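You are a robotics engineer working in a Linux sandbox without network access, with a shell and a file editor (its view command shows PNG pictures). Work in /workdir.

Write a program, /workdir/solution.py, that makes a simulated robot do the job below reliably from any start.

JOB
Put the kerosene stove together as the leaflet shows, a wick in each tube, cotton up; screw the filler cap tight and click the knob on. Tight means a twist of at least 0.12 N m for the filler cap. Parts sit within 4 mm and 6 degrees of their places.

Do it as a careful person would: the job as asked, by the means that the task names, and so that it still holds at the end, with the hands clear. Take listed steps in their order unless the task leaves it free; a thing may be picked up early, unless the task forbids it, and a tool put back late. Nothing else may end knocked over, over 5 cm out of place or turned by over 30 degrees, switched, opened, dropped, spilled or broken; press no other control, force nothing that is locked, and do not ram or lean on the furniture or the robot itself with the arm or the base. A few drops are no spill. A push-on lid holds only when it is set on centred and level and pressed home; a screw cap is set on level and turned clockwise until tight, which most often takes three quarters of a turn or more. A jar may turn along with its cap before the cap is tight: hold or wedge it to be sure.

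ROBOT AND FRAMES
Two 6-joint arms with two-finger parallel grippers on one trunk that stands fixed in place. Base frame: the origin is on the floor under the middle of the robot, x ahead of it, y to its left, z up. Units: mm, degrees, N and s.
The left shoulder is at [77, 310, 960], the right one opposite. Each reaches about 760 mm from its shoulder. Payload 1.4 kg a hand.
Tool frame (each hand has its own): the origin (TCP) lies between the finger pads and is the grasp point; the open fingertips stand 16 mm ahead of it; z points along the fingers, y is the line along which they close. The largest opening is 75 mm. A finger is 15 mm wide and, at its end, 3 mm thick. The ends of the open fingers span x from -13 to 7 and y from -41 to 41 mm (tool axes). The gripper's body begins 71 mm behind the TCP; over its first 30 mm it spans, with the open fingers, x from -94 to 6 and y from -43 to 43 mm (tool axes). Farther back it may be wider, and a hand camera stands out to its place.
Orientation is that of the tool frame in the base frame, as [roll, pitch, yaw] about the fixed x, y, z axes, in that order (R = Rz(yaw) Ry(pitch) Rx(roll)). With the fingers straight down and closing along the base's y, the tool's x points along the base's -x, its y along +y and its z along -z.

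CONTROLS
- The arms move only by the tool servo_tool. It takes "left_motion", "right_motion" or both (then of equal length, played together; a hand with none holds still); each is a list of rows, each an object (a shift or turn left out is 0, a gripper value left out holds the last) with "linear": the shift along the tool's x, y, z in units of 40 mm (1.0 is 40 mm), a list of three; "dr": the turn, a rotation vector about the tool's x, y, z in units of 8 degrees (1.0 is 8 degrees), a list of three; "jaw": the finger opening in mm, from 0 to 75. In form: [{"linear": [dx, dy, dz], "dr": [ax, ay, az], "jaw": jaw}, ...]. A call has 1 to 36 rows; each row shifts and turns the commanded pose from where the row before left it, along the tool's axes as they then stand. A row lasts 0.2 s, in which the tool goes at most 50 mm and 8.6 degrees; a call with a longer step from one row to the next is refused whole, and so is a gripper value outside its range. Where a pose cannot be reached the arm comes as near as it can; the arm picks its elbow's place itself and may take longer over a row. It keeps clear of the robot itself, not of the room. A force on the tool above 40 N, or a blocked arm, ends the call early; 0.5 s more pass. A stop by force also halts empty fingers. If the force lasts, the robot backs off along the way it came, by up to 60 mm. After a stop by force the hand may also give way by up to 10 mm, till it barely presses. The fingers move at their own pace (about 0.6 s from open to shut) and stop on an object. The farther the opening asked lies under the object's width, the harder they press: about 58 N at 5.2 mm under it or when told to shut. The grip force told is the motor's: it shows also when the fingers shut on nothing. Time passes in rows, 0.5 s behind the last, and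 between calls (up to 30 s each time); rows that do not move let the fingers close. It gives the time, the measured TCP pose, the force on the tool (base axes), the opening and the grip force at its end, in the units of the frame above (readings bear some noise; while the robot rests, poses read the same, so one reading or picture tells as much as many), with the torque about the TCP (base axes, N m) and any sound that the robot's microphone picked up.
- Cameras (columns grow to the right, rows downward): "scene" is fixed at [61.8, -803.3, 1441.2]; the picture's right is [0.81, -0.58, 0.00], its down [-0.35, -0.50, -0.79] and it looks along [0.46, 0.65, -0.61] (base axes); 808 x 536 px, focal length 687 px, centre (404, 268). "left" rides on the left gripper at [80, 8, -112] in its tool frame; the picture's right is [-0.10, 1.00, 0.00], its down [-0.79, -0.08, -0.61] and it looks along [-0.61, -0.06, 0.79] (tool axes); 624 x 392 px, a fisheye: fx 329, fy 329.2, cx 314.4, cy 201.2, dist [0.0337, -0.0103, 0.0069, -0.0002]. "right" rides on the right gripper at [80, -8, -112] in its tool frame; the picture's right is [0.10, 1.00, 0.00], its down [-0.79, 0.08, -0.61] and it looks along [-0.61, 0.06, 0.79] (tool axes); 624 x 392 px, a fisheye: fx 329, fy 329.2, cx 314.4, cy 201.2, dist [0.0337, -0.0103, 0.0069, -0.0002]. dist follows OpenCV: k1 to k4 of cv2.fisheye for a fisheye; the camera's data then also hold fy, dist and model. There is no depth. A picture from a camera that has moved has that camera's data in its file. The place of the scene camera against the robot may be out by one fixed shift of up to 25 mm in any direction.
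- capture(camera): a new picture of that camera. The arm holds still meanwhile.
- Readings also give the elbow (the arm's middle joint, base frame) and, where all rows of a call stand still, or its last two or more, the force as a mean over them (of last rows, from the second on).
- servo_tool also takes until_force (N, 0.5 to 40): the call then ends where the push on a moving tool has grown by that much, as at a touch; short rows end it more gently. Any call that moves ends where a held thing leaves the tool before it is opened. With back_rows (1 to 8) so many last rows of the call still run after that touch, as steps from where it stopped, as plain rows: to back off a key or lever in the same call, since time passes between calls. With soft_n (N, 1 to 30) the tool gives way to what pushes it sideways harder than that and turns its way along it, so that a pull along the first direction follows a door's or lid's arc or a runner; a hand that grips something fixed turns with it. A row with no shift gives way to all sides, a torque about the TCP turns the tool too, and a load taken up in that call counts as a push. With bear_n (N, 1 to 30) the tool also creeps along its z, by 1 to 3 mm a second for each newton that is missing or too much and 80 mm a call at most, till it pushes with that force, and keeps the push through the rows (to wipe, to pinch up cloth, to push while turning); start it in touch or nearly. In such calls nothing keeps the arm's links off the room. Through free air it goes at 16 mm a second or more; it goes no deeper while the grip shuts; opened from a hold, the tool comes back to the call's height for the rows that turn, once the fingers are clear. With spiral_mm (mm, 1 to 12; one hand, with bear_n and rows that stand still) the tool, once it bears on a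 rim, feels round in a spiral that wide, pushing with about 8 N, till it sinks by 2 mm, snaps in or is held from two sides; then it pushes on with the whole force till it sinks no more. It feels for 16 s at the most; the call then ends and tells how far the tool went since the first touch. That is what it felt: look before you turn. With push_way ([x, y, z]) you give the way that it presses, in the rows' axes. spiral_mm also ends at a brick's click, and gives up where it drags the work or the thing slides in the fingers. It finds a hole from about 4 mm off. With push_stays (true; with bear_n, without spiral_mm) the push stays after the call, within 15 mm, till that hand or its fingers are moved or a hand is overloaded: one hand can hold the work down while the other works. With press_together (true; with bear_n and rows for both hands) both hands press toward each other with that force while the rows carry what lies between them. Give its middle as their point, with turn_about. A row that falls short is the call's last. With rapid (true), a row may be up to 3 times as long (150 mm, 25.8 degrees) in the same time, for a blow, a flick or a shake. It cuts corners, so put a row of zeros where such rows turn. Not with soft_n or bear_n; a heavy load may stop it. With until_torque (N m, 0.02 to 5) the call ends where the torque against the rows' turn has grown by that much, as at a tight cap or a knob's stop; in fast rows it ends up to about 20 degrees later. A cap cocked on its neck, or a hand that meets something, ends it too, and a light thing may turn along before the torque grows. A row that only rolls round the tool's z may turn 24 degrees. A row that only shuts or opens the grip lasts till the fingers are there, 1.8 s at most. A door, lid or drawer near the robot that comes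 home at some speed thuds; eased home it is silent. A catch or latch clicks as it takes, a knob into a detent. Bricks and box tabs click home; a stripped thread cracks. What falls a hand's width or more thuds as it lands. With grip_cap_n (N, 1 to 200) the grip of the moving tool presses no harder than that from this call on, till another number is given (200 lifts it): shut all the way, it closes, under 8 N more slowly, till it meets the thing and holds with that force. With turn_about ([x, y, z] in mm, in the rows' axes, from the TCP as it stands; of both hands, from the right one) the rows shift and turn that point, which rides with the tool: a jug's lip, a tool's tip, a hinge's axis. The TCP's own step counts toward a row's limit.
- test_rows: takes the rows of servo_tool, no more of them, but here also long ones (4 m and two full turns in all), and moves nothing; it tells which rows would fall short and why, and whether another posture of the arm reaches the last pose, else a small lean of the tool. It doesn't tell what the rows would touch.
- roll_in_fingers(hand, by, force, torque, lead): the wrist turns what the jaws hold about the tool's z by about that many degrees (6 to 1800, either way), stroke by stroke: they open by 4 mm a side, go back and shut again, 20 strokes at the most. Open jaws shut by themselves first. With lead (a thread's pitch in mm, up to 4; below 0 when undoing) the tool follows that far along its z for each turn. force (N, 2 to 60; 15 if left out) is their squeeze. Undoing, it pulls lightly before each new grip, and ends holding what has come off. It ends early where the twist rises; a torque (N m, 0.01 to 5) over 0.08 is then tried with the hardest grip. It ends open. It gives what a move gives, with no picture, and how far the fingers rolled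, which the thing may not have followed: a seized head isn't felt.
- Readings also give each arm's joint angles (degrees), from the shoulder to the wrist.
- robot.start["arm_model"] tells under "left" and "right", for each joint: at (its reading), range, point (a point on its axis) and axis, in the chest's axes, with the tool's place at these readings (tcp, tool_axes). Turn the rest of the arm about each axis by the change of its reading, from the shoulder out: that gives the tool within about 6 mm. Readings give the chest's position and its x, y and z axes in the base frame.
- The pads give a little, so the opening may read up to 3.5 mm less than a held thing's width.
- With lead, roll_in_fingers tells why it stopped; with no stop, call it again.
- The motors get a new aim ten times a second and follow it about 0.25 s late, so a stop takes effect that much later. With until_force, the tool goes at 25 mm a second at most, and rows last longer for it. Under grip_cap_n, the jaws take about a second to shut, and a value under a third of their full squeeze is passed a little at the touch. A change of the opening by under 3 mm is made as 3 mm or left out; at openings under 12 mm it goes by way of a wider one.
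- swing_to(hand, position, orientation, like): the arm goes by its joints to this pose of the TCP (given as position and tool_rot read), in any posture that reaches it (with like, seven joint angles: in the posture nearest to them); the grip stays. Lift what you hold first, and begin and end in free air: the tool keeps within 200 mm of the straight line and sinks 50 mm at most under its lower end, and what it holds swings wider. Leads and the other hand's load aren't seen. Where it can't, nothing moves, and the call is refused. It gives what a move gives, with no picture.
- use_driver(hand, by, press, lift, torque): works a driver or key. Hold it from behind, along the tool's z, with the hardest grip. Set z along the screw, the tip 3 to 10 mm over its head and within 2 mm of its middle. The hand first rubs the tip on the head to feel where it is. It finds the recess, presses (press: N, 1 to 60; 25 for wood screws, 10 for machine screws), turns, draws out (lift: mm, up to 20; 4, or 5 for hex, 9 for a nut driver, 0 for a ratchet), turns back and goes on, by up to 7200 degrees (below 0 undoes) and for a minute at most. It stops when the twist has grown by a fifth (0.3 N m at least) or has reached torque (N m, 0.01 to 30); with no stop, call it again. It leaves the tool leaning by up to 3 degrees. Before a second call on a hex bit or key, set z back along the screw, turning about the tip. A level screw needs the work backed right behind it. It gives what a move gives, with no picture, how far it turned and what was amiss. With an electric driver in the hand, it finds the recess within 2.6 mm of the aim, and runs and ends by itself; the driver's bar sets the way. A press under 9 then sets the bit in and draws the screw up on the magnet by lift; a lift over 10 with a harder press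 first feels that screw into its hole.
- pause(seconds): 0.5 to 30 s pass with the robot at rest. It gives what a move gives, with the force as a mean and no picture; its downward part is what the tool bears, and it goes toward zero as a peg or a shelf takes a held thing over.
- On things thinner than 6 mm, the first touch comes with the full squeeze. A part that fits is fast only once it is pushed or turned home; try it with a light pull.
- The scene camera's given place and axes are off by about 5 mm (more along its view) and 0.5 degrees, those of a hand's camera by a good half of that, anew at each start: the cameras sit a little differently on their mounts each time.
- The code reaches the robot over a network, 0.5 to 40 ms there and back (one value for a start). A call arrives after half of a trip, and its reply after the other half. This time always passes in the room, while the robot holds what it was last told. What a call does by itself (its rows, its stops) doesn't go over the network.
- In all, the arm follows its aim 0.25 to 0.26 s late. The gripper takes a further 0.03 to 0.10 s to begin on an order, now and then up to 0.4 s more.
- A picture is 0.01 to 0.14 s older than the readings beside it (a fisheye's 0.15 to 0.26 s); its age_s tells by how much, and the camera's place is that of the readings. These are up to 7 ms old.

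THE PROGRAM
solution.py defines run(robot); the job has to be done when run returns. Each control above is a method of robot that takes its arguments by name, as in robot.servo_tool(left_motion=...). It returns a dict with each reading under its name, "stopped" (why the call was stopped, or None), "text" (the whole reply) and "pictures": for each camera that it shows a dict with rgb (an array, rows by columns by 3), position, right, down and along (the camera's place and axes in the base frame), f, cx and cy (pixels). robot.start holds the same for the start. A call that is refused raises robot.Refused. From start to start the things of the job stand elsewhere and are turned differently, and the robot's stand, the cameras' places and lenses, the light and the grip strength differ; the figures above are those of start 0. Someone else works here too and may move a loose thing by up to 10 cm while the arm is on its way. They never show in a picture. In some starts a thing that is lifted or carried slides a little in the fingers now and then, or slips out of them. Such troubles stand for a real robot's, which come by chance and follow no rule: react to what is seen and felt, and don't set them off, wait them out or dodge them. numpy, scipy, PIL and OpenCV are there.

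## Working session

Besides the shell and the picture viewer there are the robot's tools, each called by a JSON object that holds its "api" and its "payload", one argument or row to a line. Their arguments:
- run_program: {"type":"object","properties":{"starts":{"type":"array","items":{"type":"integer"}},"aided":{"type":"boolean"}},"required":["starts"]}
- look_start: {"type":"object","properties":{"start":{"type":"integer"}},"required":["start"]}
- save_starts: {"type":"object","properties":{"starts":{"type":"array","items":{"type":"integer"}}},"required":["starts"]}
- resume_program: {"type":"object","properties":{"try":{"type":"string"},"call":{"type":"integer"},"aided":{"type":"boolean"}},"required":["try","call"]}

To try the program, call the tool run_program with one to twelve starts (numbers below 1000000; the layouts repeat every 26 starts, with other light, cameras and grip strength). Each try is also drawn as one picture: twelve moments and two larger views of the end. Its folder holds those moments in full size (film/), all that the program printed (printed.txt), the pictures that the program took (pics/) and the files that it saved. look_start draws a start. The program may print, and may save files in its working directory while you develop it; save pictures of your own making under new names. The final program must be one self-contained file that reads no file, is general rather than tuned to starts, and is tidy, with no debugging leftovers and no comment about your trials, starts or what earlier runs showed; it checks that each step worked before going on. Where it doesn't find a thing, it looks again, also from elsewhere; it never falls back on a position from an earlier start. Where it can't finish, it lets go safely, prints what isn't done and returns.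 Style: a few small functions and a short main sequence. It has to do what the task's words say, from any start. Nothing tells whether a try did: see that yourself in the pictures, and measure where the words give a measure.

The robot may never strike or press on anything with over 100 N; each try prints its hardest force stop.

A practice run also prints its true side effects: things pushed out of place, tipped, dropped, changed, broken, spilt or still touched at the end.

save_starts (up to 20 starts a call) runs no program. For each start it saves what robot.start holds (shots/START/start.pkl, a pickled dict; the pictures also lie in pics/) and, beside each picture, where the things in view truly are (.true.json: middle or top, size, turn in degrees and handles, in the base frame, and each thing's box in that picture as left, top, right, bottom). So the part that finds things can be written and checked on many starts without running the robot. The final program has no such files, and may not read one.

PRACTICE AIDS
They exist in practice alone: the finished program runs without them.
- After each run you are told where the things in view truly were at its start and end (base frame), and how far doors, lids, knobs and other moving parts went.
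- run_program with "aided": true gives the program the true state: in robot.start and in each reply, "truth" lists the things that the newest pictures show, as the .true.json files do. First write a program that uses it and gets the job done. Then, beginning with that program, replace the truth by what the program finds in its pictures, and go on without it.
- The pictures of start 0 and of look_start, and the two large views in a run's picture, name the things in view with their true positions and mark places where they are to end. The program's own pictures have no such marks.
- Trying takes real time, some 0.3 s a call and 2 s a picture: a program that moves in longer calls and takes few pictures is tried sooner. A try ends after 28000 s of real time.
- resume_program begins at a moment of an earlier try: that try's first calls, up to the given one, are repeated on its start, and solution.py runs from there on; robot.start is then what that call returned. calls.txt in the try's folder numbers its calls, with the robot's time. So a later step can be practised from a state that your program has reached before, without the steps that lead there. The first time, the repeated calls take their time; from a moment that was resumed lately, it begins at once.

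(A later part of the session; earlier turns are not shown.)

```bash
cd /workdir && cat src/e_parts.py src/f_find.py src/g_plan.py
```

```text
# ---------------------------------------------------------------- parts

UPRIGHT = frame()
ROUND = spin(Z, np.arange(0, 360, 10))
HOVER = 40
PLAY = 10  # the fingers open this much wider than a part to leave it


def lying(shape):
    return frame((-shape.middle[2], 0, shape.rings[:, 2].max()), 90 * Y)


def flipped(shape):
    return frame(2 * shape.middle[2] * Z, 180 * X)


class Part(Thing):
    """A loose part: where it belongs, how it may lie about and how it is handled.

    Pads are the points (x, y, z, yaw, dislike) that it may be held at. Stages are the heights over
    its seat at which it is lined up; from the height of drop it is let go. If it stays higher than
    snag, it has caught on something. Spins leave it as it is."""

    def __init__(self, world, name, shape, seat, pads, width, weight, stages, rests=(UPRIGHT,), spins=ROUND,
                 base=None, drop=0, snag=5, force=200):
        super().__init__(world, shape)
        world.parts.append(self)
        self.name, self.seat, self.base, self.rests, self.spins = name, frame(seat), base or world.stove, rests, spins
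        self.weight, self.stages, self.drop, self.snag, self.force = weight, stages, drop, snag, force
        self.play, self.source, self.last = 16, None, None
        pads, leans = np.array(pads, float)[:, None], np.arange(-180, 180, 5)
        grips = spin(Z, pads[..., 3]) @ pointing(pads[..., :3], 0, leans)
        self.grips = (grips @ frame(np.outer((-PAD, -PAD - 3), Z))[:, None, None]).reshape(-1, 4, 4)
        self.dislike = grid((0, .5), pads[:, 0, 4], 0 * leans).sum(1)
        self.widths = np.full(len(self.grips), float(width))

    def allow_end_grips(self):
        ends = frame(self.shape.middle, np.outer((90, -90), X)) @ frame((-PAD - 3) * Z)
        self.grips, self.dislike = np.r_[self.grips, ends], np.r_[self.dislike, 1, 1]
        self.widths = np.r_[self.widths, [2 * self.shape.middle[2]] * 2]

    def choose(self, k):
        """Settles on a grip."""
        self.grip, self.width = self.grips[k], self.widths[k]

    def lodged(self):
        """Whether it sits on the stove or in a cup, where it cannot be shoved about."""
        return bool(self.carrier) or norm(self.middle()[:2] - CUPS, axis=1).min() < 8

    def lose(self):
        self.last = self.place()
        self.put(None)

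    def keep_way_up(self):
        """A sleeve looks the same from both ends. It is taken to lie as it last did, or as toppled off the board."""
        way = off_board(self.middle())[1] if self.last is None else self.last[:3, 2]
        if self.shape in (INNER, OUTER, SHIELD) and tilt_of(self.pose) > 45 and self.pose[:3, 2] @ way < 0:
            self.pose = self.pose @ flipped(self.shape)

    def fits(self, opening):
        return max(.7, self.width - 3.5) < opening < self.width + 4


def stove_parts(world):
    """The parts in the leaflet's order."""
    cap = Part(world, 'filler cap', CAP, (*NECK, 90), [(0, 0, 12, 0, 0), (0, 0, 14, 0, 1.5), (-3, 0, 16, 0, 5)], 29, .3,
               (12,), (UPRIGHT, lying(CAP), flipped(CAP)), snag=3)
    knob = Part(world, 'knob', KNOB, (*PIN, 68), [(0, 0, z, 0, abs(z - 18) / 10) for z in (17, 21, 12)], 21.5, .1,
                (17,), (lying(KNOB), UPRIGHT, flipped(KNOB)))
    knob.allow_end_grips()
    pads = [(0, 0, 42, 0, 0), (5, 0, 40, 0, 4), (-5, 0, 40, 0, 4)]
    wicks = [Part(world, f'wick {k + 1}', WICK, (*TUBES[tube], PAN_FLOOR), pads, 9, 0, (32,), (lying(WICK),),
                  drop=10, force=25) for k, tube in enumerate((0, 7, 1, 6, 2, 5, 3, 4))]
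    inner = Part(world, 'inner sleeve', INNER, PAN_FLOOR * Z, [(0, 0, z, 0, (76 - z) / 26) for z in (76, 68, 50)],
                 58, 1, (56, 32), (UPRIGHT, lying(INNER)))
    spreader = Part(world, 'flame spreader', SPREADER, 80 * Z, [(0, 0, 26, 0, 0)], 12.6, .3, (13,), base=inner)
    outer = Part(world, 'outer sleeve', OUTER, PAN_FLOOR * Z, [(0, 51.5, 86, 0, 0)], 2.7, 1.5, (114, 56, 32))
    shield = Part(world, 'heat shield', SHIELD, PAN_FLOOR * Z, [(0, 68.5, 102, 0, 0)], 3.5, 2.5, (136, 40, 12))
    support = Part(world, 'pan support', SUPPORT, POST_SHOULDER * Z,
                   [(r, 0, 16, yaw, .3 * (r > 0)) for r in (-50, 50) for yaw in (30, 90)], 3.5, 3.3, (17,),
                   spins=ROUND[::12])
    return cap, knob, wicks, inner, spreader, outer, shield, support


# ---------------------------------------------------------------- finding things

CELL = 2
BALL = unit(np.random.default_rng(0).normal(size=(1000, 4)))[:, :3]
FIELD = np.arange(-300, 260, CELL), np.arange(-680, 620, CELL)


def off_board(spots):
    """How far spots lie outside the board's edge, and the way out."""
    faces = BOARD.blocks[1][0]
    faces = faces[abs(faces[:, 2]) < .5]
    gaps = spots[..., :2] @ faces[:, :2].T + faces[:, 3]
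    return gaps.max(-1), faces[gaps.argmax(-1), :3]


def sightings(picture, shape, rests):
    """Where a shape may be, best first: (score, spot, rest), from round edges and patches of its paint."""
    world, found = picture.camera.world, []
    view = {thing: inv(picture.camera.place()) @ thing.place() for thing in world.found((world.board, world.table))}
    coarse = grid(*[np.arange(1.5, n, 4) for n in picture.rgb.shape[:2]])[:, ::-1]
    free = np.isinf(cast(view, picture.rays(coarse))[0]).reshape(picture.rgb.shape[0] // 4, -1)
    free = cv2.resize(cv2.erode(np.float32(free), None), picture.rgb.shape[1::-1])
    own = np.max([likeness(picture.looks, paint) for paint in np.unique(shape.bands[:, 6]).astype(int)], 0)
    own = np.clip((own - np.max([likeness(picture.looks, paint) for paint in BACKGROUND], 0)) / 4, -.2, 1)
    layers = np.float32(np.dstack([picture.rgb, free, own]))
    radius, top = max(map(tuple, shape.rings[:, 2:]))
    u = np.arange(-(1.5 * radius // CELL), 1.5 * radius // CELL + 1) * CELL
    offset = np.add.outer(u, 1j * u)
    ring, disc = np.exp(-.5 * ((abs(offset) - radius) / CELL) ** 2), abs(offset) < radius
    ring, disc = ring / ring.sum() * np.exp(2j * np.angle(offset)), 1.4 * disc / disc.sum() - .9 / disc.size
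    for rest, floor in product(rests, (0, TABLE_TOP)):
        cells = grid(*FIELD, [floor + (top if tilt_of(rest) < 45 else rest[2, 3] / (1 + (tilt_of(rest) > 135)))])
        cells = cells.reshape(len(FIELD[0]), -1, 3)
        pixels = picture.project(apply(inv(picture.camera.place()), cells))
        flat = cv2.remap(layers, np.float32(pixels), None, cv2.INTER_LINEAR)
        seen = flat[..., 3] * picture.holds(pixels)
        along_x, along_y = np.gradient(flat[..., :3], axis=(0, 1))
        slope = along_x + 1j * along_y
        edge = seen * (slope ** 2).sum(2) / ((abs(slope) ** 2).sum(2) + 60)
        score = sum(cv2.filter2D(np.float32(image), -1, np.float32(kernel)) for image, kernel in
                    ((edge.real, ring.real), (edge.imag, ring.imag), (seen * flat[..., 4], disc)))
        outside = off_board(cells)[0]
        score *= (outside > 0) & (outside < 190) & (cells[..., 0] > TABLE_EDGE) if floor else (outside < radius)
        peaks = (score == cv2.dilate(score, np.ones((max(15, len(u) // 3 | 1),) * 2))) & (score > .2)
        found += [(value, spot * (1, 1, 0), rest) for value, spot in zip(score[peaks], cells[peaks])]
    return sorted(found, key=lambda lead: -lead[0])


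def resting(shape, spot, rest):
    """Poses at a spot: on the board, on the table, or tipped over the board's edge."""
    outside, way = off_board(spot)
    reach = shape.rings[:, 2].max()
    poses = [raised(frame(spot) @ rest, z) for z, fits in ((0, outside < 6), (TABLE_TOP, outside > reach - 8)) if fits]
    if -12 < outside < reach + 8 and tilt_of(rest) < 45:
        sine = -TABLE_TOP / max(reach + max(outside, 0) - 2, 22)
        foot = spot + (TABLE_TOP + reach * sine) * Z - way * sine * shape.middle[2]
        poses.append(frame(foot, np.cross(Z, way) * np.arcsin(sine) / RAD) @ rest)
    return poses


def patch(picture, thing, change=None):
    """The share of the thing that is in sight, and how well the picture has its paint there."""
    view = thing.world.view(picture.camera, change)
    pose = view.pop(thing)
    rays = unit(apply(pose, thing.shape.middle + thing.shape.radius * BALL))
    (depth, paint), (other, behind) = cast({thing: pose}, rays), cast(view, rays)
    pixels = picture.project(rays)
    shows, looks = (depth < other) & picture.holds(pixels), sample(picture.looks, pixels)
    rival = np.maximum(likeness(looks, behind), likeness(looks[:, None], np.arange(len(PAINTS))).max(1) - 4.5)
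    gain = np.clip((likeness(looks, paint) - rival) / 4, -1, 1)
    return shows.sum() / (np.isfinite(depth).sum() + 1), gain[shows].sum() / (shows.sum() + 5)


def score(picture, part):
    """How well the part shows in the picture near its pose, how much outline speaks for it, and the fitted pose."""
    contour = part.world.match(picture, [part])
    share, paint = patch(picture, part, contour.change)
    return (contour.quality + .3 * paint) * min(1, share / .6), (contour.found - .4).sum(), part.place(contour.change)


def unsure(part, pose, shift):
    """Spreads of a part that rests at about this pose."""
    tipped = 5 < tilt_of(pose) < 45
    return shift, shift, .5 + 2 * tipped, 5 * tipped, 5 * tipped, 10


def identify(picture, part, least):
    """Puts the part where the picture shows it best, or nowhere. Gives the score."""
    part.put(None)
    leads, fits = sightings(picture, part.shape, part.rests), []
    poses = [] if part.last is None else [part.last, part.base.place() @ part.seat]
    for rest in part.rests:
        yaws = range(0, 360, 30) if abs(tilt_of(rest) - 90) < 45 else range(0, 360 // len(part.spins), 20)
        spots = [spot for _, spot, own in leads if own is rest]
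        spots = [spot for k, spot in enumerate(spots) if all(norm(spot - other) > 8 for other in spots[:k])]
        for spot, yaw in product(spots[:2 + (len(yaws) == 1)], yaws):
            poses += resting(part.shape, spot, spin(Z, yaw) @ rest)
    for pose in poses:
        part.put(pose, unsure(part, pose, 3 + min(part.shape.radius, 40) / 4))
        value, proof, fit = score(picture, part)
        fits.append((value - .04 * (5 < tilt_of(pose) < 45), proof, fit))
    least = max([least] + [fit[0] - .08 for fit in fits])
    value, _, pose = max((fit for fit in fits if fit[0] > least), key=lambda fit: fit[1], default=(0, 0, None))
    part.put(pose, 0 if pose is None else unsure(part, pose, 2))
    return value


def view(world, points, distance, along=0 * Z):
    """A picture of some points from well above the board, by the arm that is better placed for it."""
    views = [(*vantage(arm, points, distance, 30, along, floor=165, skip=arm.other().body), arm) for arm in world.arms]
    cost, pose, arm = min(views, key=lambda option: option[0])
    if np.isinf(cost):
        raise Trouble('no place to look from')
    arm.other().park()
    arm.jaw = OPEN
    arm.travel(pose)
    return arm.glance()


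def confirm(world, part, leads):
    """Looks at the leads from nearer, the best first, until two views agree on where the part is."""
    for _, spot in sorted(leads, key=lambda lead: -lead[0])[:3]:
        value = identify(view(world, spot + part.shape.radius * BALL[:60] * (.8, .8, .3), 280), part, .5)
        if value and any(value + other > 1.25 and norm(at - part.middle()) < 18 for other, at in leads):
            return part.keep_way_up()
        part.put(None)


def survey(world, parts, spots):
    """Looks round each spot for the parts, then makes sure of each."""
    leads = {part: [] for part in parts}
    for spot in spots:
        picture = view(world, spot + grid((-120, -40, 40, 120), (-100, 0, 100), (10,)), 380)
        for part in parts:
            value = identify(picture, part, .45)
            leads[part] += [(value, part.middle())] if value else []
        for part in parts:
            part.put(None)
    for part in parts:
        confirm(world, part, leads[part])


def find(world, parts):
    """Looks for the parts: first near where they last were, then all over the board and beside it."""
    rounds = [[part.last[:3, 3] * (1, 1, 0)] for part in parts if part.last is not None] * 2
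    rounds += [[(-80, y, 0) for y in (260, 20, -200, -420)], [(-40, y, 0) for y in (-520, -310, -100, 140, 380)]] * 2
    for spots in rounds:
        parts = [part for part in parts if part.pose is None]
        if parts:
            survey(world, parts, spots)


def flanks(picture, poses):
    """How well a wick shows at each pose, by edges that no known thing accounts for, and by its darker tin end."""
    coarse = grid(*[np.arange(.5, n, 2) for n in picture.rgb.shape[:2]])[:, ::-1]
    paint = cast(picture.camera.world.view(picture.camera), picture.rays(coarse))[1]
    bare = np.float32(paint == PAINT['board']).reshape(picture.rgb.shape[0] // 2, -1)
    bare, light = cv2.resize(cv2.erode(bare, None), picture.rgb.shape[1::-1]), picture.hue[..., 2]
    down, right = np.gradient(cv2.GaussianBlur(light, (0, 0), .8))
    edge = bare * (right + 1j * down) ** 2 / (right ** 2 + down ** 2 + .025 ** 2)
    layers = np.float32(np.dstack([edge.real, edge.imag, .15 * (1 - bare), cv2.blur(light, (5, 5))]))
    axis = apply(inv(picture.camera.place()) @ poses, np.outer(np.linspace(3, 49, 8), Z))
    pixels = picture.project(axis)
    across = unit(pixels[:, -1:] - pixels[:, :1])[..., ::-1] * (1, -1)
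    step, (x, y) = 4.3 * picture.focal * across / norm(axis, axis=2, keepdims=True), np.moveaxis(across, 2, 0)
    match = np.stack([x * x - y * y, 2 * x * y, 1 + 0 * x], 2) * picture.holds(pixels)[..., None]
    sides = [(sample(layers, pixels + k * step)[..., :3] * match).sum(2) @ np.repeat((.16, .09), 4) for k in (1, -1)]
    contrast = sample(layers, pixels)[..., 3] @ np.repeat((-.25, .25), 4)
    return np.min(sides, 0) + .5 * np.max(sides, 0) + np.clip(contrast, -.2, .1)


def find_wick(world, wick):
    """Looks from three sides for a dropped wick: lying or standing on the board, or standing on a cup.

    One that was lost over the stove is felt for in its tube."""
    spot = wick.last[:3, 3] * (1, 1, 0)
    if norm(spot) < 60:
        return wick.put(world.stove.place() @ wick.seat, 1)
    spots = spot + grid(*[np.arange(-130, 130, 2.5)] * 2, [0])
    spots = spots[off_board(spots)[0] < 0]
    rims = spots[norm(spots[:, None, :2] - CUPS, axis=2).min(1) < 11] + 14 * Z
    rests = np.r_[[UPRIGHT], spin(Z, np.arange(0, 360, 15)) @ lying(WICK)]
    poses = np.r_[frame(rims), (frame(spots)[:, None] @ rests).reshape(-1, 4, 4)]
    value = 0
    for angle in (-50, 0, 50):
        picture = view(world, spot + 90 * BALL[:60] * (1, 1, .2), 280, np.r_[polar(2, angle), 0])
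        value += np.concatenate([flanks(picture, some) for some in batches(poses, 40000)]) / 3
    if value.max() > .45:
        wick.put(poses[value.argmax()], 1)


def stand_fits(picture):
    """Where the robot would stand if each green patch in the picture were the stove: (quality, pose)."""
    world, fits = picture.camera.world, []
    stand, leads = world.stand.pose, sightings(picture, STOVE, [UPRIGHT])
    world.stove.put(UPRIGHT, (1, 1, 0, 0, 0, .5))
    for _, spot, _ in leads[:6]:
        pose = frame(-spot) @ stand
        for _ in range(2):
            world.stand.put(pose, (15, 15, 5, .2, .2, 2))
            contour = world.match(picture, world.landmarks)
            pose = world.stand.place(contour.change)
        fits.append((contour.quality, pose))
    world.stand.put(stand)
    world.stove.put(None)
    return fits


def find_stove(world):
    """Calibrates the cameras on the fingers, and learns from the stove where the robot stands."""
    for swing in (-20, -35, -5):
        fits = []
        for arm in sorted(world.arms, key=lambda arm: -abs(arm.reading[1, 3])):
            arm.travel(arm.pose_at((swing, -12, 2, 84, 0, 0)))
            picture = arm.look()
            world.see([picture], arm.fingers)
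            fits += [(*fit, arm) for fit in stand_fits(picture) if fit[0] > .45]
        if fits:
            _, pose, arm = max(fits, key=lambda fit: fit[0])
            world.stand.put(pose, (8, 8, 3, .2, .2, 1))
            world.stove.put(UPRIGHT, (1, 1, 0, 0, 0, .5))
            return arm.glance(), arm.other().glance()
    raise Trouble('not found: stove')


# ---------------------------------------------------------------- choosing postures

ELBOW_ROOM = 190  # a part that lies farther from another is not in the way of a hand that takes it


def strain(arm, tools, rise, jaw, skip=(), easy=(), least=2):
    """How awkward it is to come straight down onto each of these tool poses; infinite if it can't be done."""
    joints = arm.joints_for(np.array([raised(tools, h) for h in np.linspace(0, rise, 4 if rise else 1)]))
    slack = arm.slack(joints).min(0)
    gap = np.where(slack > min(3, least + 1), FAR, least)
    for stage in joints:
        for k in batches(np.flatnonzero(gap > least), 100):
            gap[k] = np.minimum(gap[k], arm.clearance(stage[k], np.broadcast_to(jaw, len(gap))[k], None, skip, easy))
    posture = (((joints[0] - (0, 20, 0, 45, 0, 0)) / 110) ** 2).sum(-1)
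    return np.where(gap > least, 12 / np.maximum(slack, 1) + 12 / np.maximum(gap, 1) + posture, np.inf)


def vantage(arm, points, distance, slant, along=0 * Z, rise=0, floor=0, skip=()):
    """The cost and the tool pose of a clear view of the points: from about so far and so far off the vertical,
    and along a given line if it can be."""
    world, mount, rng = arm.world, arm.camera.pose, arm.world.rng
    yaw, lean, below, far = rng.uniform((-130, -15, 12, .9), (130, 60, 30, 1.45), (700, 4)).T
    sight = mount[:3, 3] + (far * distance)[:, None] * np.c_[-np.sin(below * RAD), 0 * below, np.cos(below * RAD)]
    tools = pointing(points.mean(0), yaw, lean) @ frame(-sight)
    cost = strain(arm, tools, rise, OPEN, skip, least=30) + ((lean + below - slant) / 20) ** 2 + 4 * far
    cost -= 4 * abs(unit((tools @ mount)[:, :3, 3] - points.mean(0)) @ along)
    cost[tools[:, 2, 3] < floor] = np.inf
    own, best = world.view(arm.camera), np.argsort(cost)[:30]
    for k in best[np.isfinite(cost[best])]:
        eye = inv(tools[k] @ mount)
        view = {thing: pose if thing in arm.body else eye @ arm.camera.place() @ pose
                for thing, pose in own.items() if thing not in skip}
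        seen = apply(eye, points)
        framed = abs(seen[:, :2]) < seen[:, 2:] * (1.1, .62)
        cost[k] += 8 * np.mean(~framed.all(1) | (cast(view, unit(seen))[0] < norm(seen, axis=1) - 3))
    k = best[cost[best].argmin()]
    return cost[k], tools[k]


def hidden(part, places):
    """Whether something other than the arms stands between the part and each of these places."""
    world, rays = part.world, places - part.middle()
    view = {thing: frame(-part.middle()) @ thing.place() for thing in world.found([part, *world.moving()])}
    return cast(view, unit(rays))[0] < norm(rays, axis=1)


def grip_costs(arm, part, pose, seated=False):
    """The cost of each of a part's grips under each of its spins, were it at this pose."""
    world, tools = arm.world, pose @ part.spins[:, None] @ part.grips
    lean, roll = np.arctan2(-tools[..., 2, 0], -tools[..., 2, 2]) / RAD, tools[..., 2, 1] / RAD
    cost, ok = np.full(lean.shape, np.inf), (abs(lean) < 66) & (abs(roll) < 25)
    jaw = np.broadcast_to(np.minimum(OPEN, part.widths + (PLAY if seated else part.play)), ok.shape)
    part.put(pose)
    cost[ok] = strain(arm, raised(tools[ok], part.drop * seated), part.stages[0] + 15 if seated else HOVER,
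                      jaw[ok], arm.other().body, (part, world.board, world.table))
    if not seated:
        cost[ok] += 30 * hidden(part, (tools[ok] @ arm.camera.pose)[:, :3, 3] - 15 * Z)
    return cost + ((lean - 10) / 30) ** 2 + (roll / 10) ** 2 + part.dislike


def seat_costs(arm, part, seats):
    """How awkward it is to bring the part, as it now sits in the hand, to each of these poses on its base."""
    tools = raised(part.base.place() @ seats @ inv(part.pose), part.drop)
    return strain(arm, tools, part.stages[0] + 15 - part.drop, part.width + PLAY, arm.other().body, least=-1)


def way_stations(world, part, rest, blocked):
    """Poses, chosen by chance, in which the part could rest on free patches of the board, away from a blocked part."""
    spots, turns = world.rng.normal((-140, -150, 0), (65, 150, 0), (300, 3)), world.rng.uniform(0, 360, (300, 1)) * Z
    apart = not blocked or norm(spots - blocked.middle(), axis=1) > ELBOW_ROOM
    poses = (frame(spots, turns) @ rest)[(off_board(spots)[0] < -part.shape.radius) & apart]
    skip = [part, world.board, world.table, *world.moving()]
    gaps = world.clearance(apply(poses[:, None], bunches(part.shape.skin(8))), 0, skip)
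    return [poses[k] for k in np.argsort(-gaps)[:5] if gaps[k] > 15]


def plan(world, part, blocked=None):
    """The next move of a part toward its seat: the arm, the part's poses at both ends, and whether it is the last.

    Where no grip serves at both ends, or where the part only has to make room for a blocked one,
    the way leads over other resting poses on the board."""
    start = part.place()
    for part.play in (16, 8):
        poses, options = [start, part.base.place() @ part.seat], []
        for patience in range(22, 100, 7):
            options += [[grip_costs(arm, part, pose, k == 1) for arm in world.arms]
                        for k, pose in enumerate(poses) if k >= len(options)]
            costs = np.min(options, 2)
            moves = (costs[:, None] + costs).reshape(len(poses), len(poses), -1)
            moves[1, 0] += np.inf if blocked else 0
            total, before = dijkstra(moves.min(2) + 6, indices=1, return_predecessors=True)
            if total[0] < patience:
                to = before[0]
                k, g = np.unravel_index(moves[0, to].argmin(), costs.shape[1:])
                part.choose(g)
                return world.arms[k], *(poses[i] @ part.spins[options[i][k][:, g].argmin()] for i in (0, to)), to == 1
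            for rest in part.rests[:2] if np.isfinite(costs[0]).any() else ():
                poses += way_stations(world, part, rest, blocked)
    part.put(start, 1)


def neighbour(world, part):
    """The loose part that lies nearest to this one, if any is near enough to be in the way."""
    away = {other: norm(other.middle() - part.middle()) for other in world.parts
            if other is not part and {other, other.base} <= {*world.found()} and not other.lodged()}
    return min((other for other in away if away[other] < ELBOW_ROOM),
               key=lambda other: away[other] - other.shape.radius, default=None)


def plan_strokes(world, part):
    """The arm and the angle for the longest easy clockwise strokes round a part."""
    pose = part.place()
    costs = np.array([grip_costs(arm, part, pose) for arm in world.arms])
    arcs = np.maximum.accumulate([np.roll(costs, steps, 1) for steps in range(13)])[2:]
    arcs += 40 / np.arange(2, 13)[:, None, None, None]
    steps, k, first, g = np.unravel_index(arcs.argmin(), arcs.shape)
    part.put(inv(part.base.place()) @ pose @ part.spins[first], (.5, .5, 2, 1, 1, 0), part.base)
    if np.isinf(arcs.min()):
        raise Trouble(f'no room to turn the {part.name}')
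    part.choose(g)
    return world.arms[k], 10 * (steps + 2)
```

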